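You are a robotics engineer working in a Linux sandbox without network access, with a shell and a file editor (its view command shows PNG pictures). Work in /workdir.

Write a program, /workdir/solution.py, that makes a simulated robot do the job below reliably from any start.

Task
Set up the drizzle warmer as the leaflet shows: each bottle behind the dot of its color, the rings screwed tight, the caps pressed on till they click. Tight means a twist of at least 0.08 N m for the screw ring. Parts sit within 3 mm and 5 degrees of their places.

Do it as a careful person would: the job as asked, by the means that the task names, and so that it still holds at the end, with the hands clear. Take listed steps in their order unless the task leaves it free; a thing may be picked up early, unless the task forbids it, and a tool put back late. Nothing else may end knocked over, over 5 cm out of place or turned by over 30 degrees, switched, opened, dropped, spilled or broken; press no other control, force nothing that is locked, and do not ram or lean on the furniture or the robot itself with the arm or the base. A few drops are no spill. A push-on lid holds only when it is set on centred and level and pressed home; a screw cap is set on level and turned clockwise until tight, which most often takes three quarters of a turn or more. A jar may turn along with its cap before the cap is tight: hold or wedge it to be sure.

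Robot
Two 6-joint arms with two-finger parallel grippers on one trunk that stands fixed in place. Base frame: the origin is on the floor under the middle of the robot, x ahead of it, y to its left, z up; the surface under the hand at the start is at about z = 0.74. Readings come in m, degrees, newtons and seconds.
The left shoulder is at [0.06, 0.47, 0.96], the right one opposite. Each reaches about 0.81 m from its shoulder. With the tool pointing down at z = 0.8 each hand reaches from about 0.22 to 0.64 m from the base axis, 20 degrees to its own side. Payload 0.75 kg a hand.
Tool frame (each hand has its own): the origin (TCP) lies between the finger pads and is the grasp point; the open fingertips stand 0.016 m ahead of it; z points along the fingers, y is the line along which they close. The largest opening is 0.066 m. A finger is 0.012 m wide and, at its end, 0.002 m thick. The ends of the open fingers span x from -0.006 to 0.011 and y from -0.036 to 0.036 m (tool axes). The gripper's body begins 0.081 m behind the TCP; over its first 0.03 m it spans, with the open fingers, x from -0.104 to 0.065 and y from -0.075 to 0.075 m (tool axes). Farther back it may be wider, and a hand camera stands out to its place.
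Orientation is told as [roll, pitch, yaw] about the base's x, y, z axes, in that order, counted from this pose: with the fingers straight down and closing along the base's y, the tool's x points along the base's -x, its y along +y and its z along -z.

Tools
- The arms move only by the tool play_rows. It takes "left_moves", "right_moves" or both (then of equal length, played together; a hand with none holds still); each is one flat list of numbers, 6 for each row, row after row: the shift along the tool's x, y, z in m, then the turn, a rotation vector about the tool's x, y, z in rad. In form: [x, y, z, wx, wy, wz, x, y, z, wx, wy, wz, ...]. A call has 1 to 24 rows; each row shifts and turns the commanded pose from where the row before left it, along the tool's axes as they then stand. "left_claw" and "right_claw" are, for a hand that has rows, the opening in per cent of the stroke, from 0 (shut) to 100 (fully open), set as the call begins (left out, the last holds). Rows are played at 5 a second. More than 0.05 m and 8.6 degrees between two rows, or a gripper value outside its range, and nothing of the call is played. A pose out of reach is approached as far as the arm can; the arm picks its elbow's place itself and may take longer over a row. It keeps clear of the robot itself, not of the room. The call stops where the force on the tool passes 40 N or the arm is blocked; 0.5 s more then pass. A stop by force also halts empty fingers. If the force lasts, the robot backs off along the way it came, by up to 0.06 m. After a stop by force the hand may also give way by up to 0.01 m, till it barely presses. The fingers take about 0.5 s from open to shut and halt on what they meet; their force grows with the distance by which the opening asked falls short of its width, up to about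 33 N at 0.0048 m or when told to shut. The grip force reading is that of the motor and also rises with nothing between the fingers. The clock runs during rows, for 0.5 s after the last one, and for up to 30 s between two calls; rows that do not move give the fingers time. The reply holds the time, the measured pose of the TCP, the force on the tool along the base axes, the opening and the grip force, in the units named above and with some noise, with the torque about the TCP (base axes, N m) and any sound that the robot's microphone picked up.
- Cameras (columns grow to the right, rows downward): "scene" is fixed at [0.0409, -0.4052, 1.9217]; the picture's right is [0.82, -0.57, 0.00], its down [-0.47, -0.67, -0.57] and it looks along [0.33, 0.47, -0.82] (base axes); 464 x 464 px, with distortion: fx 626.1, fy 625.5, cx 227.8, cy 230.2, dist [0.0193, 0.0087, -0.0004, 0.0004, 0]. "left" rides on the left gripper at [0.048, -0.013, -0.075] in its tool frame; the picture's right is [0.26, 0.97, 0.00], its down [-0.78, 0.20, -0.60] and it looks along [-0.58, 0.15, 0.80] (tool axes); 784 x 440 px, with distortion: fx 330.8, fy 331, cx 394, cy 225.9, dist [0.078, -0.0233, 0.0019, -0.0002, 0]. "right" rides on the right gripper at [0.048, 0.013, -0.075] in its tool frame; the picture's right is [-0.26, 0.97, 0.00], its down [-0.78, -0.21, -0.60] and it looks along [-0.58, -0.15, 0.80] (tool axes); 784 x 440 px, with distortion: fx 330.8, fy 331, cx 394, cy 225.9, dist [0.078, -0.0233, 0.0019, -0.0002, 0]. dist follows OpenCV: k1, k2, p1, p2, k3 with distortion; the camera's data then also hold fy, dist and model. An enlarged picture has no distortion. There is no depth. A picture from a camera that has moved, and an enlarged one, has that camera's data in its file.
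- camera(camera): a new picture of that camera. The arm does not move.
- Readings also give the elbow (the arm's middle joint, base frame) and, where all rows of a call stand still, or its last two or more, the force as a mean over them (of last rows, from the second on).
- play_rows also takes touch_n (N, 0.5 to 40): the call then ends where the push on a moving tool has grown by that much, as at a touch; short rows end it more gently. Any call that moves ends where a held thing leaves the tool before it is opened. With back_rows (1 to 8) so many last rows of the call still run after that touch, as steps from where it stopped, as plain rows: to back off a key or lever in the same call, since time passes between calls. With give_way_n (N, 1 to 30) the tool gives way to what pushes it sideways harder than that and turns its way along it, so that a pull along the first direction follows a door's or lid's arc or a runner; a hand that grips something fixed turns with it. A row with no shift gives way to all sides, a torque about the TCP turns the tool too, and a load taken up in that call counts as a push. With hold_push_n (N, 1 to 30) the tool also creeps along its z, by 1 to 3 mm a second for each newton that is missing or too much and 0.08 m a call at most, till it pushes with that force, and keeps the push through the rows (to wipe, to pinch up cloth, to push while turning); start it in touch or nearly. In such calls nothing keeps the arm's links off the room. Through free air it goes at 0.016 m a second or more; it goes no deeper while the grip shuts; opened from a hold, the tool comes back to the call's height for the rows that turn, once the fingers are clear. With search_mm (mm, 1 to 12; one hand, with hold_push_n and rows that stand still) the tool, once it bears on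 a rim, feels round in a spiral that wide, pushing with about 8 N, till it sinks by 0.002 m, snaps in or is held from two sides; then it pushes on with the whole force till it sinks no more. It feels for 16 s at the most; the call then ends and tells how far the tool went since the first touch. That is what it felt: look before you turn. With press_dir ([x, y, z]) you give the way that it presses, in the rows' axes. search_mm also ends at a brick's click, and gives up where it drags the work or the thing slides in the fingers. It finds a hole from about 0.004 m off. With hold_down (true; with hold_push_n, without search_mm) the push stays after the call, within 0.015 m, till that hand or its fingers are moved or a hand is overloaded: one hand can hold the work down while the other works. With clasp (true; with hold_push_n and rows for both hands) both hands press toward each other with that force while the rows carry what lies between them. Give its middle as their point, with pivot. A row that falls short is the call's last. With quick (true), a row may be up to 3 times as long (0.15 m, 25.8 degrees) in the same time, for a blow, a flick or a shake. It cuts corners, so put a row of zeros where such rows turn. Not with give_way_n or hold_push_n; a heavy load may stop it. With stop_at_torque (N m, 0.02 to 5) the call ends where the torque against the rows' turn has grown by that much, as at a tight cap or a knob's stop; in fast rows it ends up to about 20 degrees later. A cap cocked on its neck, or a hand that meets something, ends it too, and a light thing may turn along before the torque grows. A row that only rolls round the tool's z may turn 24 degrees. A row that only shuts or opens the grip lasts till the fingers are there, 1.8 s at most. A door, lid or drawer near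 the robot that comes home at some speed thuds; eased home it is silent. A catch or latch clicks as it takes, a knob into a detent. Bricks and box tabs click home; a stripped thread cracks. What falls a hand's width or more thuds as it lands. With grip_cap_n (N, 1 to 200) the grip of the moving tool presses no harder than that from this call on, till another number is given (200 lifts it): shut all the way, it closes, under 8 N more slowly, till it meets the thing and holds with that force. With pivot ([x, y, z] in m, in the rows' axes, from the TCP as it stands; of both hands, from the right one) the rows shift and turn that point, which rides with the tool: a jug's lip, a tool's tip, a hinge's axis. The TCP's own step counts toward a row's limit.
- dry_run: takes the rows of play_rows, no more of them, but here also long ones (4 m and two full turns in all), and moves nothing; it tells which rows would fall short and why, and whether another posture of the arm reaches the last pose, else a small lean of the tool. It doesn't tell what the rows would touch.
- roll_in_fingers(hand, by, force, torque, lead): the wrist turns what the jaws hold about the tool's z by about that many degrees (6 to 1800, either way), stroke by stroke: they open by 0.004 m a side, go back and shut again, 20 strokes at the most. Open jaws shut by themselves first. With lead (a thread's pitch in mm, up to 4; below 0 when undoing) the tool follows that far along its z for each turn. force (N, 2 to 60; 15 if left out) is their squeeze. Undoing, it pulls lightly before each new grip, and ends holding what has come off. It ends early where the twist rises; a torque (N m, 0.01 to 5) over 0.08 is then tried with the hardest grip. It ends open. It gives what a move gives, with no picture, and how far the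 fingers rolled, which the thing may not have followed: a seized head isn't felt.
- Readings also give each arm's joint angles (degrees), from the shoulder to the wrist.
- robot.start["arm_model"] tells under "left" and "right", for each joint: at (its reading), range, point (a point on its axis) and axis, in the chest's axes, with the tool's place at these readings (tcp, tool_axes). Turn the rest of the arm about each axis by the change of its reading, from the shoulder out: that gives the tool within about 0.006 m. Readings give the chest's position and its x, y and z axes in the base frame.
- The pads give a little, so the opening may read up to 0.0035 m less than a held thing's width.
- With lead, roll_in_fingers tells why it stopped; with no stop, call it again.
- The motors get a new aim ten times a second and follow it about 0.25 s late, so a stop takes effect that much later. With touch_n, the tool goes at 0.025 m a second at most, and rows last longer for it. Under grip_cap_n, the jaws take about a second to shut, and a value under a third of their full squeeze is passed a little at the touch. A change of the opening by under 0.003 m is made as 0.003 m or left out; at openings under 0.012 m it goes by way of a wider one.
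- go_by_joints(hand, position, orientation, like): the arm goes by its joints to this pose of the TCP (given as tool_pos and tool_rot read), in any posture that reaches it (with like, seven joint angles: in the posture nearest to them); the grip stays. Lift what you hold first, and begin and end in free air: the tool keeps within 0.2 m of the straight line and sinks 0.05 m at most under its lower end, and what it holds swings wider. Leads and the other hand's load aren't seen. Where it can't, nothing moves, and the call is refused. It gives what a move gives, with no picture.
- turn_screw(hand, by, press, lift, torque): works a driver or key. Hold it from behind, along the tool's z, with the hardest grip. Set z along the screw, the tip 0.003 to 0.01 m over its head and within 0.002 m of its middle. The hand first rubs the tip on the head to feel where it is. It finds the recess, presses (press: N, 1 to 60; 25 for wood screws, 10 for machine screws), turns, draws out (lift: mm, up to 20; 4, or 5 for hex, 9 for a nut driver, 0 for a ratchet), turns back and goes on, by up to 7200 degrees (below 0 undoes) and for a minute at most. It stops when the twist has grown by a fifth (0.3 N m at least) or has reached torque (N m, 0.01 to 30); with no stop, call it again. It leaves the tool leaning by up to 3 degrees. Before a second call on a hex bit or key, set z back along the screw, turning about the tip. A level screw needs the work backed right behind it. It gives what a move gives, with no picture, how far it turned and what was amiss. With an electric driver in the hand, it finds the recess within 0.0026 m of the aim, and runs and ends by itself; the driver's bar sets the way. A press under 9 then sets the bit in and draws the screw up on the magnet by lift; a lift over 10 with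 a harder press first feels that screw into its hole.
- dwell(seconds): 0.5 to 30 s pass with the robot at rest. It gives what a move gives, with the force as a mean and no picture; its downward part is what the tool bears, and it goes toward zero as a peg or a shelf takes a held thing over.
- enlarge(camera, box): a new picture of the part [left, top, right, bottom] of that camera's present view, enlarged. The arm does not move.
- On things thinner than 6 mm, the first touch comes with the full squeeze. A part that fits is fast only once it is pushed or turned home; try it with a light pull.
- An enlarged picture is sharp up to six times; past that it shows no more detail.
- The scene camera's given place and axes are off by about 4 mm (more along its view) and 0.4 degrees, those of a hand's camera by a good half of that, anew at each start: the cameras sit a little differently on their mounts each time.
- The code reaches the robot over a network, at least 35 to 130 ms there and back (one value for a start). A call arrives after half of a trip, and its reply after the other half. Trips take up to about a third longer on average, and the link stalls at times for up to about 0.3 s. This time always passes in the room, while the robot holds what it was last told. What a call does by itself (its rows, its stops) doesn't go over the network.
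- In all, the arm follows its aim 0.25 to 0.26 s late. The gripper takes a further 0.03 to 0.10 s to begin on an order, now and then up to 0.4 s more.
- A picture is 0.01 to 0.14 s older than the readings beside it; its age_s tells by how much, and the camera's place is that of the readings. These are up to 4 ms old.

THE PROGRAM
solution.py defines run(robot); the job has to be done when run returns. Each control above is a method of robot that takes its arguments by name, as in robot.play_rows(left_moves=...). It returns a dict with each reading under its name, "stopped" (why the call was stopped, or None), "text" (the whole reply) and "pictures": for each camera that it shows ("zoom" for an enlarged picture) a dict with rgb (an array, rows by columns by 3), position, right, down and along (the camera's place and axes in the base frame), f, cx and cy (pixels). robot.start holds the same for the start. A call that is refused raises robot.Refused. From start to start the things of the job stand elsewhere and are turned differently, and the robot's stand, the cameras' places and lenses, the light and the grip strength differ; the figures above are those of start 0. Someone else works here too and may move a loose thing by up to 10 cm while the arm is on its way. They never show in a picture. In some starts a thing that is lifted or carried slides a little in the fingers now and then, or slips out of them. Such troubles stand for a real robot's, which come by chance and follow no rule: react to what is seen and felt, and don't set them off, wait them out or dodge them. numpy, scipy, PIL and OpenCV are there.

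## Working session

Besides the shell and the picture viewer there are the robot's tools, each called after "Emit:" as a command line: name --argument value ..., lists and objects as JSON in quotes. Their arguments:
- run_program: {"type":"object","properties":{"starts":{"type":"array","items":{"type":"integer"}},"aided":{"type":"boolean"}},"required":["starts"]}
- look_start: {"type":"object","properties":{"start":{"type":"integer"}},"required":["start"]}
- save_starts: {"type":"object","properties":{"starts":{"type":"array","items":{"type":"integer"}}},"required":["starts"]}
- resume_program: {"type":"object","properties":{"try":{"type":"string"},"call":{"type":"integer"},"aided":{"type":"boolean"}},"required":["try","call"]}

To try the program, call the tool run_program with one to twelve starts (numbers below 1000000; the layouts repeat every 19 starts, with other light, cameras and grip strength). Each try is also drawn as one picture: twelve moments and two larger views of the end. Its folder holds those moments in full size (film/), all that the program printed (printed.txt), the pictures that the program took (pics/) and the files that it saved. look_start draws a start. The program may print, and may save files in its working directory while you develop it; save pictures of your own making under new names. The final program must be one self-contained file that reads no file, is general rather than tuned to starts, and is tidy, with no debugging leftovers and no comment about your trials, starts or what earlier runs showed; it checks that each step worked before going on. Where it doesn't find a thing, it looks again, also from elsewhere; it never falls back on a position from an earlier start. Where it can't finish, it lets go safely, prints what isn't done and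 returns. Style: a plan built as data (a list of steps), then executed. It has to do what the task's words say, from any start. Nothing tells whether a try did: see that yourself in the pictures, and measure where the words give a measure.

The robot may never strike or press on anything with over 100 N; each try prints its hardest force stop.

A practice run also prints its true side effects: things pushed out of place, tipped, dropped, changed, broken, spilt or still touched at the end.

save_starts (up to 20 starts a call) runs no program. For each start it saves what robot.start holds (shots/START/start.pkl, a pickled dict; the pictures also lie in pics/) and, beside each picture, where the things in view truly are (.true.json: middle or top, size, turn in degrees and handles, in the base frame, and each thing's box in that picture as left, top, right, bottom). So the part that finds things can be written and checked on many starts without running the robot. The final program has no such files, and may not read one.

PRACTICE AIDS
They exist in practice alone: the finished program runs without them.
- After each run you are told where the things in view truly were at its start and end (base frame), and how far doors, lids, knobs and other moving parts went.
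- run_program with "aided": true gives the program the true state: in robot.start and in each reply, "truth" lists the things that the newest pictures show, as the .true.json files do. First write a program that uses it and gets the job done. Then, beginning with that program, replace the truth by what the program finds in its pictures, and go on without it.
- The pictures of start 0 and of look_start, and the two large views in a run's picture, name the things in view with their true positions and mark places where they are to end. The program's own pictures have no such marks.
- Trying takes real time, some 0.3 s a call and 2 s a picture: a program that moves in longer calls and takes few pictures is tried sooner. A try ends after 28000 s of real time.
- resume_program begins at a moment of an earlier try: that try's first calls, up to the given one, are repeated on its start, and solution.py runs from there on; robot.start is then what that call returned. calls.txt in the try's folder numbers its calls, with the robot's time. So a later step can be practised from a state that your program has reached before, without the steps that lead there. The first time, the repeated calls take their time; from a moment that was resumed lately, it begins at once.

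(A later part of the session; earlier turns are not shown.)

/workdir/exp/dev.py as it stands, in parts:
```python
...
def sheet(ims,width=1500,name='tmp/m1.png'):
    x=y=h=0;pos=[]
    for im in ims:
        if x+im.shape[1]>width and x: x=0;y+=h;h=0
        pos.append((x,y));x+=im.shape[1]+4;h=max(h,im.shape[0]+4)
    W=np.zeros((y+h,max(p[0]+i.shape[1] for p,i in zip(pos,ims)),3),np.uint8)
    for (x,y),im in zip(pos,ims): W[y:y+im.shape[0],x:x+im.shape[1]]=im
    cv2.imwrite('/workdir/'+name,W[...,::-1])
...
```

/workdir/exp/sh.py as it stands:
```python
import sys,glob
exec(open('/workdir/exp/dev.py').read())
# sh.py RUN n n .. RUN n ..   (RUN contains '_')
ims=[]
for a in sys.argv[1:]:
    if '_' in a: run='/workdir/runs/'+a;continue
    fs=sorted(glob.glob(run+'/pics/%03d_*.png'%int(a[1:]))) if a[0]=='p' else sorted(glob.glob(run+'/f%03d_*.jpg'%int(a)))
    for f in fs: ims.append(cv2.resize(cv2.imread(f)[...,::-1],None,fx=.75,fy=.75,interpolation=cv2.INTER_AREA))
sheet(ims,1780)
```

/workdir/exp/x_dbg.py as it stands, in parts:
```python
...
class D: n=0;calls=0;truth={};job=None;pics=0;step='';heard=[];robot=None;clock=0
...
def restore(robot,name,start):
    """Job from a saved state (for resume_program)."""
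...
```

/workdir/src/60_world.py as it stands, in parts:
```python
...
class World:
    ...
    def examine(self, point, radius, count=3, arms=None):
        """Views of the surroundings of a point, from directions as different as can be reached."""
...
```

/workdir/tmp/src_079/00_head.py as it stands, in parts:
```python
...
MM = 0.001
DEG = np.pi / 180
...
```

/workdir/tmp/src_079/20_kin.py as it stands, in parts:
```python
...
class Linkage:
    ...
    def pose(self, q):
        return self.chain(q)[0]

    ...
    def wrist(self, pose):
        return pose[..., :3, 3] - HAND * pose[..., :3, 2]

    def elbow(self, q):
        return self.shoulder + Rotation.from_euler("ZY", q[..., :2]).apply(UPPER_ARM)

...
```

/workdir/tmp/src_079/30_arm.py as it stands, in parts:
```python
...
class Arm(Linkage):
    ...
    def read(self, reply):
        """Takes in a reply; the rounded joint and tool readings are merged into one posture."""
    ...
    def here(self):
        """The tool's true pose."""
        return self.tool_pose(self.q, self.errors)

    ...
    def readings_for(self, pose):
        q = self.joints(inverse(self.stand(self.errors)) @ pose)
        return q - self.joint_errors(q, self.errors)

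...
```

Emit:
run_program --starts '[408,409,410,411,415,416,417,570,572,413]' --aided true

```text
start 408: the program ran to its end; ended at 1310 s after 934 calls; force stops 0; side effects: none; picture: runs/085_start408/film.png
truly, at the start (base frame, m): drizzle warmer middle [0.484, 0.18, 0.765], turned -90.0 degrees; warmer liner middle [0.367, 0.212, 0.763], turned -86.0 degrees; warmer cover middle [0.268, 0.123, 0.746], turned -82.0 degrees; pink candy bottle middle [0.377, 0.392, 0.795], turned -57.0 degrees; piping nozzle middle [0.41, -0.013, 0.756], turned -67.0 degrees; white candy bottle middle [0.272, 0.381, 0.795], turned -73.0 degrees; piping nozzle middle [0.563, -0.152, 0.756], turned -102.0 degrees; chocolate bottle middle [0.464, 0.508, 0.795], turned -90.0 degrees; piping nozzle middle [0.235, -0.112, 0.756], turned -177.0 degrees; blue candy bottle middle [0.334, 0.499, 0.795], turned -56.0 degrees; piping nozzle middle [0.234, -0.186, 0.756], turned 100.0 degrees; candy thermometer middle [0.579, 0.326, 0.749], turned 132.0 degrees; screw ring middle [0.287, -0.039, 0.747], turned -18.0 degrees; tip cap middle [0.334, -0.034, 0.749], turned -117.0 degrees; screw ring middle [0.346, -0.083, 0.747], turned -95.0 degrees; tip cap middle [0.378, -0.206, 0.749], turned -86.0 degrees
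truly, at the end (base frame, m): drizzle warmer middle [0.483, 0.18, 0.765], turned -90.0 degrees; warmer liner middle [0.497, 0.179, 0.779], turned -90.0 degrees; warmer cover middle [0.497, 0.179, 0.8], turned -90.0 degrees; pink candy bottle middle [0.497, 0.262, 0.815], turned -93.0 degrees; piping nozzle middle [0.498, 0.262, 0.878], turned -62.0 degrees; white candy bottle middle [0.497, 0.207, 0.815], turned 180.0 degrees; piping nozzle middle [0.563, -0.152, 0.756], turned -102.0 degrees; chocolate bottle middle [0.497, 0.151, 0.815], turned 90.0 degrees; piping nozzle middle [0.235, -0.112, 0.756], turned -177.0 degrees; blue candy bottle middle [0.496, 0.095, 0.815], turned -90.0 degrees; piping nozzle middle [0.234, -0.186, 0.756], turned 100.0 degrees; candy thermometer middle [0.579, 0.326, 0.749], turned 132.0 degrees; screw ring middle [0.287, -0.039, 0.747], turned -18.0 degrees; tip cap middle [0.498, 0.262, 0.896], turned -103.0 degrees; screw ring middle [0.346, -0.083, 0.747], turned -95.0 degrees; tip cap middle [0.378, -0.206, 0.749], turned -86.0 degrees
The warmer is set up.

start 409: the program ran to its end; ended at 1358 s after 992 calls; force stops 0; side effects: none; picture: runs/085_start409/film.png
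truly, at the start (base frame, m): drizzle warmer middle [0.506, 0.204, 0.765], turned -97.0 degrees; warmer liner middle [0.385, 0.156, 0.763], turned -91.0 degrees; warmer cover middle [0.272, 0.163, 0.746], turned -96.0 degrees; pink candy bottle middle [0.394, 0.387, 0.795], turned -83.0 degrees; piping nozzle middle [0.543, 0.015, 0.756], turned -164.0 degrees; white candy bottle middle [0.385, 0.326, 0.795], turned -104.0 degrees; piping nozzle middle [0.464, -0.212, 0.756], turned -166.0 degrees; chocolate bottle middle [0.476, 0.496, 0.795], turned -85.0 degrees; piping nozzle middle [0.331, -0.027, 0.756], turned 95.0 degrees; blue candy bottle middle [0.322, 0.479, 0.795], turned 30.0 degrees; piping nozzle middle [0.395, -0.033, 0.756], turned 66.0 degrees; candy thermometer middle [0.295, 0.345, 0.749], turned 170.0 degrees; screw ring middle [0.261, -0.107, 0.747], turned -89.0 degrees; tip cap middle [0.397, -0.222, 0.749], turned -99.0 degrees; screw ring middle [0.337, -0.095, 0.747], turned -96.0 degrees; tip cap middle [0.414, -0.106, 0.749], turned -102.0 degrees
truly, at the end (base frame, m): drizzle warmer middle [0.506, 0.204, 0.765], turned -97.0 degrees; warmer liner middle [0.519, 0.202, 0.779], turned -97.0 degrees; warmer cover middle [0.518, 0.202, 0.8], turned -97.0 degrees; pink candy bottle middle [0.529, 0.286, 0.815], turned -95.0 degrees; piping nozzle middle [0.543, 0.015, 0.756], turned -164.0 degrees; white candy bottle middle [0.521, 0.23, 0.815], turned -93.0 degrees; piping nozzle middle [0.464, -0.212, 0.756], turned -166.0 degrees; chocolate bottle middle [0.515, 0.175, 0.815], turned -96.0 degrees; piping nozzle middle [0.521, 0.23, 0.878], turned 130.0 degrees; blue candy bottle middle [0.509, 0.119, 0.815], turned -7.0 degrees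; piping nozzle middle [0.395, -0.033, 0.756], turned 66.0 degrees; candy thermometer middle [0.295, 0.345, 0.749], turned 170.0 degrees; screw ring middle [0.261, -0.107, 0.747], turned -89.0 degrees; tip cap middle [0.521, 0.23, 0.896], turned -9.0 degrees; screw ring middle [0.521, 0.23, 0.86], turned -90.0 degrees; tip cap middle [0.414, -0.106, 0.749], turned -102.0 degrees
The warmer is set up.

start 410: the program ran to its end; ended at 1324 s after 1032 calls; force stops 0; side effects: none; picture: runs/085_start410/film.png
truly, at the start (base frame, m): drizzle warmer middle [0.563, 0.254, 0.765], turned -83.0 degrees; warmer liner middle [0.432, 0.181, 0.763], turned -87.0 degrees; warmer cover middle [0.33, 0.239, 0.746], turned -90.0 degrees; pink candy bottle middle [0.399, 0.369, 0.795], turned -109.0 degrees; piping nozzle middle [0.3, 0.071, 0.756], turned -21.0 degrees; white candy bottle middle [0.313, 0.413, 0.795], turned -116.0 degrees; piping nozzle middle [0.553, 0.054, 0.756], turned 115.0 degrees; chocolate bottle middle [0.411, 0.529, 0.795], turned -117.0 degrees; piping nozzle middle [0.433, -0.147, 0.756], turned -127.0 degrees; blue candy bottle middle [0.457, 0.624, 0.795], turned -37.0 degrees; piping nozzle middle [0.616, -0.014, 0.756], turned 125.0 degrees; candy thermometer middle [0.333, 0.618, 0.749], turned -59.0 degrees; screw ring middle [0.426, 0.029, 0.747], turned -83.0 degrees; tip cap middle [0.464, -0.032, 0.749], turned -93.0 degrees; screw ring middle [0.293, 0.016, 0.747], turned -61.0 degrees; tip cap middle [0.339, 0.028, 0.749], turned -89.0 degrees
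truly, at the end (base frame, m): drizzle warmer middle [0.563, 0.254, 0.765], turned -83.0 degrees; warmer liner middle [0.577, 0.256, 0.779], turned -83.0 degrees; warmer cover middle [0.577, 0.257, 0.8], turned -83.0 degrees; pink candy bottle middle [0.566, 0.339, 0.815], turned -173.0 degrees; piping nozzle middle [0.574, 0.285, 0.878], turned -11.0 degrees; white candy bottle middle [0.574, 0.285, 0.815], turned -82.0 degrees; piping nozzle middle [0.553, 0.054, 0.756], turned 115.0 degrees; chocolate bottle middle [0.58, 0.228, 0.815], turned -172.0 degrees; piping nozzle middle [0.433, -0.147, 0.756], turned -127.0 degrees; blue candy bottle middle [0.587, 0.173, 0.815], turned 8.0 degrees; piping nozzle middle [0.616, -0.014, 0.756], turned 125.0 degrees; candy thermometer middle [0.333, 0.618, 0.749], turned -59.0 degrees; screw ring middle [0.426, 0.029, 0.747], turned -83.0 degrees; tip cap middle [0.464, -0.032, 0.749], turned -93.0 degrees; screw ring middle [0.293, 0.016, 0.747], turned -61.0 degrees; tip cap middle [0.574, 0.285, 0.896], turned -90.0 degrees
The warmer is set up.

start 411: the program ran to its end; ended at 1334 s after 995 calls; force stops 0; side effects: none; picture: runs/085_start411/film.png
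truly, at the start (base frame, m): drizzle warmer middle [0.506, 0.176, 0.765], turned -85.0 degrees; warmer liner middle [0.384, 0.228, 0.763], turned -88.0 degrees; warmer cover middle [0.274, 0.233, 0.746], turned -101.0 degrees; pink candy bottle middle [0.405, 0.393, 0.795], turned -97.0 degrees; piping nozzle middle [0.273, -0.017, 0.756], turned 143.0 degrees; white candy bottle middle [0.331, 0.41, 0.795], turned -64.0 degrees; piping nozzle middle [0.331, -0.187, 0.756], turned 177.0 degrees; chocolate bottle middle [0.45, 0.503, 0.795], turned -112.0 degrees; piping nozzle middle [0.386, -0.177, 0.756], turned -88.0 degrees; blue candy bottle middle [0.389, 0.484, 0.795], turned 82.0 degrees; piping nozzle middle [0.512, -0.032, 0.756], turned 88.0 degrees; screw ring middle [0.269, -0.106, 0.747], turned -97.0 degrees; tip cap middle [0.315, -0.125, 0.749], turned -59.0 degrees; screw ring middle [0.395, 0.017, 0.747], turned -61.0 degrees; tip cap middle [0.357, -0.092, 0.747], turned 63.0 degrees; screw ring middle [0.328, -0.029, 0.747], turned -73.0 degrees
truly, at the end (base frame, m): drizzle warmer middle [0.504, 0.178, 0.765], turned -85.0 degrees; warmer liner middle [0.518, 0.179, 0.779], turned -85.0 degrees; warmer cover middle [0.518, 0.18, 0.8], turned -86.0 degrees; pink candy bottle middle [0.512, 0.265, 0.815], turned -86.0 degrees; piping nozzle middle [0.513, 0.265, 0.878], turned 151.0 degrees; white candy bottle middle [0.516, 0.207, 0.815], turned -85.0 degrees; piping nozzle middle [0.331, -0.187, 0.756], turned 177.0 degrees; chocolate bottle middle [0.52, 0.152, 0.815], turned 5.0 degrees; piping nozzle middle [0.386, -0.177, 0.756], turned -88.0 degrees; blue candy bottle middle [0.524, 0.096, 0.815], turned 4.0 degrees; piping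 nozzle middle [0.512, -0.032, 0.756], turned 88.0 degrees; candy thermometer middle [0.564, 0.515, 0.749], turned 83.0 degrees; screw ring middle [0.269, -0.106, 0.747], turned -97.0 degrees; tip cap middle [0.513, 0.265, 0.896], turned -17.0 degrees; screw ring middle [0.512, 0.265, 0.86], turned -60.0 degrees; tip cap middle [0.357, -0.092, 0.747], turned 63.0 degrees
The warmer is set up.

start 415: the program ran to its end; ended at 1378 s after 1038 calls; force stops 1, the hardest at 40 N; side effects: none; picture: runs/085_start415/film.png
truly, at the start (base frame, m): drizzle warmer middle [0.484, 0.28, 0.765], turned -90.0 degrees; warmer liner middle [0.369, 0.257, 0.763], turned -93.0 degrees; warmer cover middle [0.277, 0.242, 0.746], turned 95.0 degrees; pink candy bottle middle [0.357, 0.491, 0.795], turned -105.0 degrees; piping nozzle middle [0.57, 0.069, 0.756], turned 22.0 degrees; white candy bottle middle [0.256, 0.434, 0.795], turned -66.0 degrees; piping nozzle middle [0.581, 0.262, 0.756], turned -151.0 degrees; chocolate bottle middle [0.425, 0.604, 0.795], turned -87.0 degrees; piping nozzle middle [0.286, -0.089, 0.756], turned 142.0 degrees; blue candy bottle middle [0.35, 0.602, 0.795], turned -113.0 degrees; piping nozzle middle [0.617, -0.027, 0.756], turned -96.0 degrees; candy thermometer middle [0.354, 0.436, 0.749], turned 92.0 degrees; screw ring middle [0.278, 0.02, 0.747], turned -97.0 degrees; tip cap middle [0.396, -0.113, 0.749], turned -110.0 degrees; screw ring middle [0.426, 0.063, 0.747], turned -81.0 degrees; tip cap middle [0.448, -0.089, 0.747], turned -123.0 degrees
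truly, at the end (base frame, m): drizzle warmer middle [0.483, 0.282, 0.765], turned -90.0 degrees; warmer liner middle [0.497, 0.281, 0.779], turned -90.0 degrees; warmer cover middle [0.497, 0.28, 0.8], turned 89.0 degrees; pink candy bottle middle [0.498, 0.365, 0.815], turned -90.0 degrees; piping nozzle middle [0.57, 0.069, 0.756], turned 22.0 degrees; white candy bottle middle [0.497, 0.309, 0.815], turned -91.0 degrees; piping nozzle middle [0.496, 0.252, 0.878], turned -2.0 degrees; chocolate bottle middle [0.496, 0.252, 0.815], turned -89.0 degrees; piping nozzle middle [0.286, -0.089, 0.756], turned 142.0 degrees; blue candy bottle middle [0.496, 0.197, 0.815], turned -90.0 degrees; piping nozzle middle [0.617, -0.027, 0.756], turned -96.0 degrees; candy thermometer middle [0.354, 0.436, 0.749], turned 92.0 degrees; screw ring middle [0.496, 0.252, 0.86], turned -99.0 degrees; tip cap middle [0.496, 0.252, 0.896], turned -85.0 degrees; screw ring middle [0.426, 0.063, 0.747], turned -81.0 degrees; tip cap middle [0.448, -0.089, 0.747], turned -123.0 degrees
The warmer is set up.

start 416: the program ran to its end; ended at 1759 s after 1200 calls; force stops 0; side effects: none; picture: runs/085_start416/film.png
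truly, at the start (base frame, m): drizzle warmer middle [0.483, 0.211, 0.765], turned -90.0 degrees; warmer liner middle [0.358, 0.179, 0.763], turned -90.0 degrees; warmer cover middle [0.26, 0.203, 0.746], turned 93.0 degrees; pink candy bottle middle [0.384, 0.387, 0.795], turned 141.0 degrees; piping nozzle middle [0.268, 0.041, 0.756], turned -5.0 degrees; white candy bottle middle [0.272, 0.393, 0.795], turned -75.0 degrees; piping nozzle middle [0.344, -0.034, 0.756], turned 88.0 degrees; chocolate bottle middle [0.427, 0.489, 0.795], turned -88.0 degrees; piping nozzle middle [0.45, -0.006, 0.756], turned -141.0 degrees; blue candy bottle middle [0.257, 0.482, 0.795], turned -93.0 degrees; piping nozzle middle [0.296, -0.031, 0.756], turned 3.0 degrees; candy thermometer middle [0.473, 0.562, 0.749], turned -60.0 degrees; screw ring middle [0.258, -0.086, 0.747], turned -123.0 degrees; tip cap middle [0.244, -0.155, 0.747], turned -177.0 degrees; screw ring middle [0.352, -0.104, 0.747], turned -80.0 degrees; tip cap middle [0.317, -0.158, 0.747], turned 175.0 degrees
truly, at the end (base frame, m): drizzle warmer middle [0.483, 0.211, 0.765], turned -90.0 degrees; warmer liner middle [0.497, 0.21, 0.779], turned -91.0 degrees; warmer cover middle [0.497, 0.211, 0.8], turned 89.0 degrees; pink candy bottle middle [0.499, 0.295, 0.815], turned 89.0 degrees; piping nozzle middle [0.499, 0.296, 0.878], turned -1.0 degrees; white candy bottle middle [0.497, 0.238, 0.815], turned -91.0 degrees; piping nozzle middle [0.344, -0.034, 0.756], turned 88.0 degrees; chocolate bottle middle [0.497, 0.182, 0.815], turned -91.0 degrees; piping nozzle middle [0.45, -0.006, 0.756], turned -141.0 degrees; blue candy bottle middle [0.496, 0.126, 0.815], turned -88.0 degrees;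 piping nozzle middle [0.296, -0.031, 0.756], turned 3.0 degrees; candy thermometer middle [0.473, 0.562, 0.749], turned -60.0 degrees; screw ring middle [0.499, 0.295, 0.86], turned 152.0 degrees; tip cap middle [0.244, -0.155, 0.747], turned -177.0 degrees; screw ring middle [0.352, -0.104, 0.747], turned -80.0 degrees; tip cap middle [0.317, -0.158, 0.747], turned 175.0 degrees
The warmer is set up.

start 417: the program ran to its end; ended at 886 s after 650 calls; force stops 0; side effects: none; picture: runs/085_start417/film.png
truly, at the start (base frame, m): drizzle warmer middle [0.524, 0.22, 0.765], turned -94.0 degrees; warmer liner middle [0.403, 0.234, 0.763], turned -92.0 degrees; warmer cover middle [0.308, 0.229, 0.746], turned -88.0 degrees; pink candy bottle middle [0.447, 0.409, 0.795], turned 87.0 degrees; piping nozzle middle [0.372, 0.023, 0.756], turned -7.0 degrees; white candy bottle middle [0.377, 0.419, 0.795], turned -94.0 degrees; piping nozzle middle [0.589, -0.051, 0.756], turned -97.0 degrees; chocolate bottle middle [0.437, 0.485, 0.795], turned -98.0 degrees; piping nozzle middle [0.341, -0.153, 0.756], turned -136.0 degrees; blue candy bottle middle [0.39, 0.567, 0.795], turned -112.0 degrees; piping nozzle middle [0.43, 0.017, 0.756], turned -31.0 degrees; candy thermometer middle [0.299, 0.434, 0.749], turned -168.0 degrees; screw ring middle [0.318, 0.001, 0.747], turned -91.0 degrees; tip cap middle [0.324, -0.067, 0.749], turned -118.0 degrees; screw ring middle [0.416, -0.041, 0.747], turned -82.0 degrees; tip cap middle [0.514, -0.132, 0.749], turned -88.0 degrees
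truly, at the end (base frame, m): drizzle warmer middle [0.521, 0.22, 0.765], turned -94.0 degrees; warmer liner middle [0.535, 0.218, 0.779], turned -95.0 degrees; warmer cover middle [0.536, 0.218, 0.8], turned -95.0 degrees; pink candy bottle middle [0.509, 0.4, 0.758], turned 84.0 degrees; piping nozzle middle [0.372, 0.023, 0.756], turned -7.0 degrees; white candy bottle middle [0.537, 0.246, 0.815], turned -95.0 degrees; piping nozzle middle [0.589, -0.051, 0.756], turned -97.0 degrees; chocolate bottle middle [0.534, 0.189, 0.815], turned -94.0 degrees; piping nozzle middle [0.341, -0.153, 0.756], turned -136.0 degrees; blue candy bottle middle [0.528, 0.135, 0.815], turned 175.0 degrees; piping nozzle middle [0.43, 0.017, 0.756], turned -31.0 degrees; candy thermometer middle [0.299, 0.434, 0.749], turned -168.0 degrees; screw ring middle [0.318, 0.001, 0.747], turned -91.0 degrees; tip cap middle [0.324, -0.067, 0.749], turned -118.0 degrees; screw ring middle [0.416, -0.041, 0.747], turned -82.0 degrees; tip cap middle [0.514, -0.132, 0.749], turned -88.0 degrees
Not done: bottle behind dot 1; nozzle onto bottle 2; ring screwed tight on bottle 2; cap pressed onto bottle 2

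start 570: the program ran to its end; ended at 1540 s after 1119 calls; force stops 1, the hardest at 40 N; side effects: none; picture: runs/085_start570/film.png
truly, at the start (base frame, m): drizzle warmer middle [0.533, 0.28, 0.765], turned -90.0 degrees; warmer liner middle [0.406, 0.298, 0.763], turned 91.0 degrees; warmer cover middle [0.308, 0.291, 0.746], turned -91.0 degrees; pink candy bottle middle [0.397, 0.503, 0.795], turned -53.0 degrees; piping nozzle middle [0.581, -0.103, 0.756], turned -163.0 degrees; white candy bottle middle [0.336, 0.449, 0.795], turned 175.0 degrees; piping nozzle middle [0.366, -0.089, 0.756], turned -1.0 degrees; chocolate bottle middle [0.438, 0.562, 0.795], turned -93.0 degrees; piping nozzle middle [0.634, 0.34, 0.756], turned 118.0 degrees; blue candy bottle middle [0.306, 0.578, 0.795], turned -100.0 degrees; piping nozzle middle [0.311, 0.139, 0.756], turned 145.0 degrees; candy thermometer middle [0.43, 0.65, 0.749], turned 52.0 degrees; screw ring middle [0.393, 0.077, 0.747], turned -114.0 degrees; tip cap middle [0.414, -0.004, 0.749], turned -55.0 degrees; screw ring middle [0.389, 0.142, 0.747], turned -68.0 degrees; tip cap middle [0.295, -0.022, 0.749], turned -92.0 degrees
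truly, at the end (base frame, m): drizzle warmer middle [0.533, 0.28, 0.765], turned -90.0 degrees; warmer liner middle [0.547, 0.28, 0.779], turned 90.0 degrees; warmer cover middle [0.548, 0.279, 0.8], turned -90.0 degrees; pink candy bottle middle [0.548, 0.364, 0.815], turned -92.0 degrees; piping nozzle middle [0.581, -0.103, 0.756], turned -163.0 degrees; white candy bottle middle [0.548, 0.307, 0.815], turned -178.0 degrees; piping nozzle middle [0.366, -0.089, 0.756], turned -1.0 degrees; chocolate bottle middle [0.547, 0.252, 0.815], turned -90.0 degrees; piping nozzle middle [0.634, 0.34, 0.756], turned 118.0 degrees; blue candy bottle middle [0.547, 0.196, 0.815], turned -180.0 degrees; piping nozzle middle [0.548, 0.307, 0.878], turned -178.0 degrees; candy thermometer middle [0.43, 0.65, 0.749], turned 52.0 degrees; screw ring middle [0.393, 0.077, 0.747], turned -114.0 degrees; tip cap middle [0.414, -0.004, 0.749], turned -55.0 degrees; screw ring middle [0.548, 0.307, 0.86], turned -59.0 degrees; tip cap middle [0.548, 0.307, 0.896], turned -35.0 degrees
The warmer is set up.

start 572: the program ran to its end; ended at 1619 s after 1159 calls; force stops 0; side effects: none; picture: runs/085_start572/film.png
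truly, at the start (base frame, m): drizzle warmer middle [0.611, 0.173, 0.765], turned -103.0 degrees; warmer liner middle [0.474, 0.207, 0.763], turned -93.0 degrees; warmer cover middle [0.361, 0.216, 0.746], turned -84.0 degrees; pink candy bottle middle [0.512, 0.404, 0.795], turned -82.0 degrees; piping nozzle middle [0.544, -0.175, 0.756], turned 97.0 degrees; white candy bottle middle [0.416, 0.409, 0.795], turned -77.0 degrees; piping nozzle middle [0.329, -0.038, 0.756], turned 142.0 degrees; chocolate bottle middle [0.457, 0.471, 0.795], turned -85.0 degrees; piping nozzle middle [0.443, 0.052, 0.756], turned -176.0 degrees; blue candy bottle middle [0.338, 0.392, 0.795], turned -88.0 degrees; piping nozzle middle [0.652, -0.077, 0.756], turned -81.0 degrees; candy thermometer middle [0.43, 0.535, 0.749], turned -72.0 degrees; screw ring middle [0.357, 0.022, 0.747], turned -79.0 degrees; tip cap middle [0.486, -0.209, 0.749], turned -74.0 degrees; screw ring middle [0.414, -0.035, 0.747], turned -79.0 degrees; tip cap middle [0.448, -0.17, 0.749], turned -90.0 degrees
truly, at the end (base frame, m): drizzle warmer middle [0.611, 0.174, 0.765], turned -103.0 degrees; warmer liner middle [0.625, 0.171, 0.779], turned -103.0 degrees; warmer cover middle [0.626, 0.171, 0.8], turned -103.0 degrees; pink candy bottle middle [0.644, 0.253, 0.815], turned -13.0 degrees; piping nozzle middle [0.544, -0.175, 0.756], turned 97.0 degrees; white candy bottle middle [0.631, 0.198, 0.815], turned -103.0 degrees; piping nozzle middle [0.62, 0.145, 0.878], turned 164.0 degrees; chocolate bottle middle [0.619, 0.145, 0.815], turned -105.0 degrees; piping nozzle middle [0.443, 0.052, 0.756], turned -176.0 degrees; blue candy bottle middle [0.606, 0.089, 0.815], turned 167.0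 degrees; piping nozzle middle [0.652, -0.077, 0.756], turned -81.0 degrees; candy thermometer middle [0.43, 0.535, 0.749], turned -72.0 degrees; screw ring middle [0.619, 0.145, 0.86], turned -43.0 degrees; tip cap middle [0.486, -0.209, 0.749], turned -74.0 degrees; tip cap middle [0.62, 0.145, 0.896], turned -48.0 degrees; screw ring middle [0.47, -0.028, 0.747], turned -113.0 degrees
The warmer is set up.

start 413: the program ran to its end; ended at 1407 s after 1036 calls; force stops 0; side effects: none; picture: runs/085_start413/film.png
truly, at the start (base frame, m): drizzle warmer middle [0.471, 0.181, 0.765], turned -92.0 degrees; warmer liner middle [0.365, 0.082, 0.763], turned -88.0 degrees; warmer cover middle [0.276, 0.181, 0.746], turned -82.0 degrees; pink candy bottle middle [0.378, 0.404, 0.795], turned -99.0 degrees; piping nozzle middle [0.589, -0.204, 0.756], turned 5.0 degrees; white candy bottle middle [0.281, 0.348, 0.795], turned -88.0 degrees; piping nozzle middle [0.301, -0.001, 0.756], turned -71.0 degrees; chocolate bottle middle [0.5, 0.515, 0.795], turned -103.0 degrees; piping nozzle middle [0.573, 0.106, 0.756], turned 102.0 degrees; blue candy bottle middle [0.295, 0.493, 0.795], turned -87.0 degrees; piping nozzle middle [0.599, 0.244, 0.756], turned 168.0 degrees; candy thermometer middle [0.582, 0.382, 0.749], turned -173.0 degrees; screw ring middle [0.271, -0.066, 0.747], turned -71.0 degrees; tip cap middle [0.265, -0.147, 0.749], turned -128.0 degrees; screw ring middle [0.352, -0.11, 0.747], turned -121.0 degrees; tip cap middle [0.298, -0.112, 0.747], turned 1.0 degrees
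truly, at the end (base frame, m): drizzle warmer middle [0.471, 0.181, 0.765], turned -92.0 degrees; warmer liner middle [0.485, 0.18, 0.779], turned -92.0 degrees; warmer cover middle [0.486, 0.181, 0.8], turned -92.0 degrees; pink candy bottle middle [0.488, 0.264, 0.815], turned -92.0 degrees; piping nozzle middle [0.589, -0.204, 0.756], turned 5.0 degrees; white candy bottle middle [0.486, 0.208, 0.815], turned -92.0 degrees; piping nozzle middle [0.486, 0.152, 0.878], turned -43.0 degrees; chocolate bottle middle [0.486, 0.152, 0.815], turned 91.0 degrees; piping nozzle middle [0.571, 0.027, 0.756], turned 103.0 degrees; blue candy bottle middle [0.483, 0.096, 0.815], turned -2.0 degrees; piping nozzle middle [0.599, 0.244, 0.756], turned 168.0 degrees; candy thermometer middle [0.582, 0.382, 0.749], turned -173.0 degrees; screw ring middle [0.486, 0.152, 0.86], turned 10.0 degrees; tip cap middle [0.486, 0.152, 0.896], turned -61.0 degrees; screw ring middle [0.352, -0.11, 0.747], turned -121.0 degrees; tip cap middle [0.298, -0.112, 0.747], turned 1.0 degrees
The warmer is set up.
```

```bash
cd /workdir; for f in runs/085_start*/log.txt; do echo "## $f"; grep -E "^[a-zA-Z]|TOPPLED|ASKEW|TILTS|  ! .*(force|left the)" $f | grep -v "^calls" | sed -E "s/\('(.....)', ([0-9]+), [-0-9.]+\)/\2/g" | cut -c1-150; done
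```

```text
## runs/085_start408/log.txt
    TOPPLED toward 104
bottle behind dot 2: the bottle was let fall
    TOPPLED toward 200
bottle behind dot 3: the bottle was let fall
bottle behind dot 3: the bottle is not where it was
    ASKEW (np.int64(-14), 0) [  0.0 -23.7  -1.6] [15.5 -7.9  0.6]
    TILTS [0, 0, 0, 0]
    TILTS [0, 0, 0, 0]
    ASKEW (np.int64(-20), -1.8313833458018927) [  2.7 -29.8  -1.8] [16.3 -8.5  0.1]
    TILTS [9, 0, 0, 0]
    TILTS [9, 0, 0, 0]
    TILTS [0, 0, 0, 0]
The warmer is set up.
## runs/085_start409/log.txt
    TOPPLED toward 25
bottle behind dot 1: the bottle was let fall
bottle behind dot 2: the bottle does not sit as it should
    TOPPLED toward 349
bottle behind dot 4: the bottle was let fall
    ASKEW (np.int64(14), 0) [ 1.3 23.2 -0.7] [-13.7   8.1  -1.0]
    TILTS [0, 0, 0, 0]
    TILTS [0, 0, 0, 0]
    ASKEW (np.int64(-20), -3.6644396124747014) [  1.3 -30.3  -1.5] [17.0 -8.8  0.3]
    TILTS [0, 11, 0, 0]
    TILTS [0, 11, 0, 0]
    TILTS [0, 0, 0, 0]
The warmer is set up.
## runs/085_start410/log.txt
    TOPPLED toward 194
bottle behind dot 1: the bottle was let fall
    TOPPLED toward 217
bottle behind dot 4: the bottle was let fall
    ASKEW (np.int64(-14), 0) [  3.5 -20.1  -2.1] [14.2 -5.4 -0.5]
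    TILTS [0, 0, 0, 0]
    TILTS [0, 0, 0, 0]
    ASKEW (np.int64(20), -3.888369366629474) [ 0.6 30.6 -1.9] [-17.1   7.8  -1.3]
    TILTS [0, 9, 0, 0]
    TILTS [0, 9, 0, 0]
    TILTS [0, 0, 0, 0]
The warmer is set up.
## runs/085_start411/log.txt
    TOPPLED toward 120
bottle behind dot 2: the bottle was let fall
    TOPPLED toward 343
bottle behind dot 3: the bottle was let fall
bottle behind dot 3: the bottle is not where it was
    ! 622 left stopped in row 3 (left hand): the held thing left the tool; the commanded pose is now the 
bottle behind dot 3: the bottle slipped out of the fingers
    ASKEW (np.int64(-14), 0) [  0.9 -24.5  -2.8] [15.8 -7.9  0.5]
    TILTS [0, 0, 0, 0]
    TILTS [0, 0, 0, 0]
    ASKEW (np.int64(20), 4.670676030105001) [-10.0  27.9  -1.4] [-13.6   7.8  -0.6]
    TILTS [7, 0, 0, 0]
    TILTS [7, 0, 0, 0]
    TILTS [0, 0, 0, 0]
The warmer is set up.
## runs/085_start413/log.txt
parts behind the bottles to the front: the nozzle is not where it was
    TOPPLED toward 288
bottle behind dot 3: the bottle was let fall
    TOPPLED toward 251
bottle behind dot 4: the bottle was let fall
    ASKEW (np.int64(-14), 0) [ -1.3 -23.5  -2.7] [ 20.1 -14.4   1.3]
    TILTS [0, 0, 0, 0]
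    TILTS [0, 0, 0, 0]
    ASKEW (np.int64(20), 0.10786344215879407) [  1.1  29.6   0.3] [-15.4  12.8  -1.7]
    TILTS [0, 0, 10, 0]
    TILTS [0, 0, 10, 0]
    TILTS [0, 0, 0, 0]
The warmer is set up.
## runs/085_start415/log.txt
liner into the well: the liner does not sit as it should
    TOPPLED toward 39
bottle behind dot 2: the bottle was let fall
    TOPPLED toward 353
bottle behind dot 4: the bottle was let fall
    ! 554 left stopped (left hand): the force on the tool passed its limit at 40 N (the readings are from
bottle behind dot 2: the left arm does not get where it should
    ASKEW (np.int64(-14), 0) [ -0.7 -23.3  -1.8] [16.5 -7.9  1.0]
    TILTS [0, 0, 0, 0]
    TILTS [0, 0, 0, 0]
    ASKEW (np.int64(-20), 4.9084002061467515) [ -8.2 -29.7  -1.3] [16.3 -7.9 -0.5]
    TILTS [0, 0, 10, 0]
    TILTS [0, 0, 10, 0]
    TILTS [0, 0, 0, 0]
The warmer is set up.
## runs/085_start416/log.txt
    TOPPLED toward 125
bottle behind dot 1: the bottle was let fall
bottle behind dot 2: the left arm was stopped on its way: stopped (left hand): the arm was blocked (upper arm on something outside); the commanded pos
bottle behind dot 3: the left arm was stopped on its way: stopped (left hand): the arm was blocked (upper arm on something outside); the commanded pos
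bottle behind dot 4: the left arm was stopped on its way: stopped (left hand): the arm was blocked (upper arm on something outside); the commanded pos
bottle behind dot 1: the left arm was stopped on its way: stopped (left hand): the arm was blocked (upper arm on something outside); the commanded pos
bottle behind dot 2: the left arm was stopped on its way: stopped (left hand): the arm was blocked (upper arm on something outside); the commanded pos
bottle behind dot 3: the left arm was stopped on its way: stopped (left hand): the arm was blocked (upper arm on something outside); the commanded pos
bottle behind dot 4: the left arm was stopped on its way: stopped (left hand): the arm was blocked (upper arm on something outside); the commanded pos
bottle behind dot 1: the left arm was stopped on its way: stopped (left hand): the arm was blocked (upper arm on something outside); the commanded pos
bottle behind dot 2: the left arm was stopped on its way: stopped (left hand): the arm was blocked (upper arm on something outside); the commanded pos
    TOPPLED toward 359
bottle behind dot 2: the bottle was let fall
bottle behind dot 2: the bottle is not where it was
    ASKEW (np.int64(14), 0) [-1.5 23.6 -0.4] [-12.0   5.2  -0.8]
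    TILTS [0, 0, 0, 0]
    TILTS [0, 0, 0, 0]
    ASKEW (np.int64(20), 2.1833809026408835) [-4.0 30.3 -0.9] [-12.5   4.7  -1.5]
    TILTS [11, 0, 0, 0]
    TILTS [11, 0, 0, 0]
    TILTS [0, 0, 0, 0]
The warmer is set up.
## runs/085_start417/log.txt
    TOPPLED toward 5
bottle behind dot 1: the bottle was let fall
    TOPPLED toward 64
bottle behind dot 3: the bottle was let fall
bottle behind dot 1: no way is open to bring a bottle to its place
bottle behind dot 1: no way is open to bring a bottle to its place
bottle behind dot 1: no way is open to bring a bottle to its place
bottle behind dot 1: no way is open to bring a bottle to its place
bottle behind dot 1: no way is open to bring a bottle to its place
Not done: bottle behind dot 1; nozzle onto bottle 2; ring screwed tight on bottle 2; cap pressed onto bottle 2
## runs/085_start570/log.txt
liner into the well: the liner does not sit as it should
    TOPPLED toward 353
bottle behind dot 1: the bottle was let fall
    TOPPLED toward 318
bottle behind dot 3: the bottle was let fall
    ! 493 left stopped in row 6 (left hand): the held thing left the tool; the commanded pose is now the 
bottle behind dot 1: the bottle slipped out of the fingers
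    ! 557 left stopped (left hand): the force on the tool passed its limit at 40 N (the readings are from
bottle behind dot 3: the fingers did not get down beside the bottle
bottle behind dot 3: the fingers did not get down beside the bottle
    ASKEW (np.int64(-14), 0) [ -0.2 -24.6  -1.8] [21.3 -6.3  2.3]
    TILTS [0, 0, 0, 0]
    TILTS [0, 0, 0, 0]
    ASKEW (np.int64(-20), 2.702562256210049) [ -3.6 -29.8  -0.9] [21.1 -6.3  0.5]
    TILTS [0, 11, 0, 0]
    TILTS [0, 11, 0, 0]
    TILTS [0, 0, 0, 0]
The warmer is set up.
## runs/085_start572/log.txt
    TOPPLED toward 322
bottle behind dot 1: the bottle was let fall
    TOPPLED toward 318
bottle behind dot 2: the bottle was let fall
bottle behind dot 4: the bottle slid down between the fingers
    ! 399 left stopped in row 5 (left hand): the held thing left the tool; the commanded pose is now the 
freeing the hands: the bottle slipped out of the fingers
bottle behind dot 1: the bottle slid down between the fingers
    ! 436 left stopped (left hand): the held thing left the tool; the commanded pose is now the measured 
freeing the hands: the bottle slipped out of the fingers
bottle behind dot 2: the bottle is not where it was
    ASKEW (np.int64(-14), 0) [ -4.7 -20.5  -3.8] [ 20.7 -14.4  -0.1]
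    TILTS [0, 0, 0]
    TILTS [0, 0, 0, 0]
    ASKEW (np.int64(-20), 3.565175207118404) [-11.7 -27.3  -3.3] [ 21.4 -13.2   0.3]
    TILTS [0, 0, 10, 0]
    TILTS [0, 0, 10, 0]
    TILTS [0, 0, 0, 0]
The warmer is set up.
```

```bash
cd /workdir && grep -n -B3 -A22 "TOPPLED toward 125" runs/085_start416/log.txt | cut -c1-140 | head -60; grep stock runs/085_start416/log.txt; grep -l "upper arm\|forearm on" runs/*/log.txt runs/*/printed.txt 2>/dev/null; grep -B6 -A3 "! 554" runs/085_start415/log.txt | cut -c1-160;  grep -B6 -A14 "! 557" runs/085_start570/log.txt | cut -c1-160
```

```text
29-== 5 bottle behind dot 1 call 203 t 273 cpu 107 mem 352
30-  take bottle left [ 382.9  392.1  795.0] lean 0 pitch 0  cost 0.0 -> seat call 203
31-    f11 take bottle sup 0.65 sh 1.00 d [ 0.3  0.1 -0.3] [ 0.0  0.0  0.8]
32:    TOPPLED toward 125
33-    opening 60.1
34-bottle behind dot 1: the bottle was let fall
35-== 6 bottle behind dot 2 call 222 t 301 cpu 108 mem 289
36-    find bottle [(0.71, 90)]
37-    ! 249 left stopped (left hand): the arm was blocked (upper arm on something outside); the commanded p
38-bottle behind dot 2: the left arm was stopped on its way: stopped (left hand): the arm was blocked (upper arm on something outside); the 
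39-== 7 bottle behind dot 3 call 252 t 359 cpu 119 mem 333
40-    find bottle [(0.69, 90)]
41-    ! 278 left stopped (left hand): the arm was blocked (upper arm on something outside); the commanded p
42-bottle behind dot 3: the left arm was stopped on its way: stopped (left hand): the arm was blocked (upper arm on something outside); the 
43-== 8 bottle behind dot 4 call 281 t 415 cpu 131 mem 295
44-    find bottle [(0.67, 90)]
45-    ! 307 left stopped (left hand): the arm was blocked (upper arm on something outside); the commanded p
46-bottle behind dot 4: the left arm was stopped on its way: stopped (left hand): the arm was blocked (upper arm on something outside); the 
47-== 5 bottle behind dot 1 call 310 t 470 cpu 142 mem 310
48-    find bottle [(0.71, 90)]
49-    ! 336 left stopped (left hand): the arm was blocked (upper arm on something outside); the commanded p
50-bottle behind dot 1: the left arm was stopped on its way: stopped (left hand): the arm was blocked (upper arm on something outside); the 
51-== 6 bottle behind dot 2 call 339 t 525 cpu 154 mem 302
52-    find bottle [(0.68, 90)]
53-    ! 365 left stopped (left hand): the arm was blocked (upper arm on something outside); the commanded p
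54-bottle behind dot 2: the left arm was stopped on its way: stopped (left hand): the arm was blocked (upper arm on something outside); the 
  stock war89 cov76 lin87 sta85 bot74 bot73 bot68 bot67 rin82 rin82 rin82 rin74 cap78 cap78 cap78 cap48 the80 noz81 noz77 noz77 noz75 wall 0.659
runs/085_start416/log.txt
== 6 bottle behind dot 2 call 500 t 673 cpu 185 mem 211
    find bottle [(0.53, 90)]
    find bottle [(0.48, 90)]
  inspect bottle [ 379.5  599.6  795.0] True [ 398.3  595.8  757.7] lean 90
  take bottle left [ 313.4  465.7  757.0] lean 90 pitch 52  cost 8.3 -> [ 340.0   15.0  740.0] call 540
    f65 take bottle sup 0.75 sh 0.83 d [-0.7  0.1 -0.1] [ 0.0 -0.0  0.1]
    ! 554 left stopped (left hand): the force on the tool passed its limit at 40 N (the readings are from
    opening 36.5
bottle behind dot 2: the left arm does not get where it should
== 8 bottle behind dot 4 call 557 t 761 cpu 206 mem 278
== 7 bottle behind dot 3 call 496 t 707 cpu 186 mem 241
    find bottle [(0.65, 90)]
    find bottle [(0.58, 90)]
  inspect bottle [ 464.9  510.5  795.0] True [ 405.6  523.1  757.8] lean 90
  take bottle left [ 480.1  552.3  757.7] lean 90 pitch -52  cost 8.9 -> [ 308.7  287.5  740.0] call 537
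    f37 take bottle sup 0.60 sh 0.94 d [-1.1 -0.2 -0.2] [ 0.0  0.0  1.0]
    ! 557 left stopped (left hand): the force on the tool passed its limit at 40 N (the readings are from
    drop miss [ -5.6  -1.6 -25.4]
    settle left [ -5.6  -1.6 -25.4]
    lower miss [ -5.8  -1.5 -25.4] F [ 3.0 -0.6  5.1]
    opening 35.6
bottle behind dot 3: the fingers did not get down beside the bottle
== 5 bottle behind dot 1 call 561 t 811 cpu 207 mem 298
    find bottle [(0.61, 90)]
  inspect bottle [ 479.6  552.8  757.5] True [ 480.5  553.0  757.8] lean 90
  take bottle left [ 405.6  523.1  757.8] lean 90 pitch 60  cost 10.4 -> [ 340.0   45.0  740.0] call 582
    f38 take bottle sup 0.72 sh 1.00 d [-0.7 -0.3 -0.3] [-0.0 -0.0  0.6]
    took 34.3 off [-0.2  0.0 -1.2]
    f39 check_hold bottle sup 0.53 sh 0.84 d [ 0.5 -0.5 -0.3] [-0.1  0.8  0.7]
    f40 check_hold bottle sup 0.66 sh 0.87 d [ 5.4  0.4  0.2] [ 0.1 -2.2 -0.5]
  take bottle left [ 340.0   45.0  795.0] lean 0 pitch 0  cost 0.0 -> seat call 612
```

View /workdir/runs/085_start416/film.png

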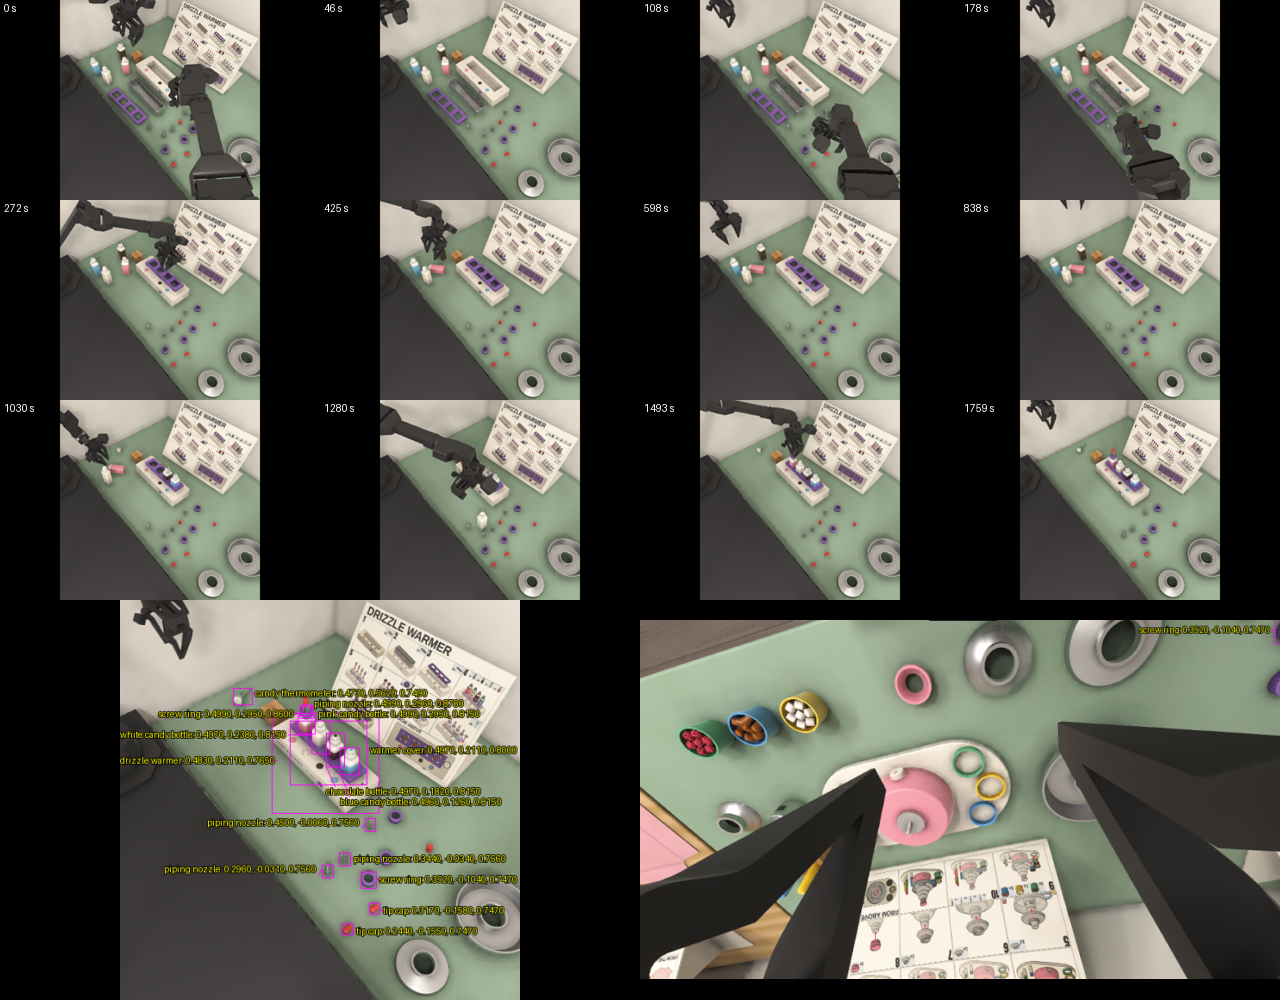

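```bash
cd /workdir && sed -n 243,252p runs/085_start416/calls.txt | tr '\n' ';'; grep -n "inspect bottle" runs/085_start416/log.txt | head -2; cat > exp/t_416.py <<'EOF'
import os,sys,time
os.chdir('/workdir/tmp')
exec(open('/workdir/exp/dev.py').read())
P=print
exec(open('/workdir/exp/x_dbg.py').read())
class R: start={};n=0
D.robot=R
job=restore(R,'/workdir/runs/085_start416/state_252.pkl',416);w=job.world;a=w.arms[0]
P('wall',w.wall,'shoulder',a.shoulder,'q',a.q/DEG,'elbow',a.elbow(a.q)/MM,'tcp',a.here[:3,3]/MM)
def travel(arm,pose): q=arm.readings_for(pose);P(pose[:3,3]/MM,q/DEG,'elbow',arm.elbow(q)/MM,'wrist',arm.wrist(pose)/MM)
w.travel=travel;Arm.look=lambda *a:None;Arm.grip=lambda *a:None
w.examine(np.array([.345,.415,.758]),.073,4)
EOF
python exp/t_416.py; python exp/sh.py 085_start415 65 >/dev/null; cp tmp/m1.png tmp/m2.png; python exp/sh.py 085_start570 37 > /dev/null; cp tmp/m1.png tmp/m3.png;python exp/sh.py 083_start400 45 > /dev/null; cp tmp/m1.png tmp/m4.png; python exp/sh.py 083_start570 29 > /dev/null; python - <<'EOF'
exec(open('/workdir/exp/dev.py').read())
sheet([cv2.imread(f'tmp/m{k}.png')[...,::-1] for k in (2,3,4,1)],1600)
EOF
```

```text
243 343.8 s play_rows;244 348.1 s go_by_joints;245 350.5 s play_rows;246 351.6 s dwell;247 351.7 s enlarge;248 354.1 s play_rows;249 356.1 s go_by_joints;250 356.9 s go_by_joints;251 357.9 s play_rows;252 359.3 s play_rows;74:  inspect bottle [ 368.6  416.0  795.0] True [ 336.4  438.7  757.7] lean 90
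132:  inspect bottle [ 296.4  396.4  795.0] True [ 330.7  409.6  757.7] lean 90
wall 0.6587500000000001 shoulder [ 0.1  0.5  1.0] q [-63.2 -34.7 126.5   8.4  89.5 -84.8] elbow [    5.0   578.8  1240.5] tcp [  175.8   332.5  1038.1]
[ 166.6  324.6  929.1] [-65.6 -32.1 146.1   8.3  63.5 -86.3] elbow [   15.0   569.2  1245.8] wrist [  126.5   313.9  1124.4]
[ 340.1  348.7  928.7] [-10.9  -1.5 120.0 -23.4  67.4 -63.1] elbow [  110.9   460.2  1261.4] wrist [  370.9   402.2  1118.7]
[ 177.5  524.3  929.1] [ 45.3 -43.4 152.2 -17.5  70.6  94.1] elbow [ -54.5  354.4 1219.0] wrist [  148.2   553.7  1124.4]
[ 418.3  546.4  973.9] [ 12.5   1.8 104.9  -3.3  70.0 146.9] elbow [  127.1   484.9  1258.0] wrist [  410.9   539.1  1173.3]
```

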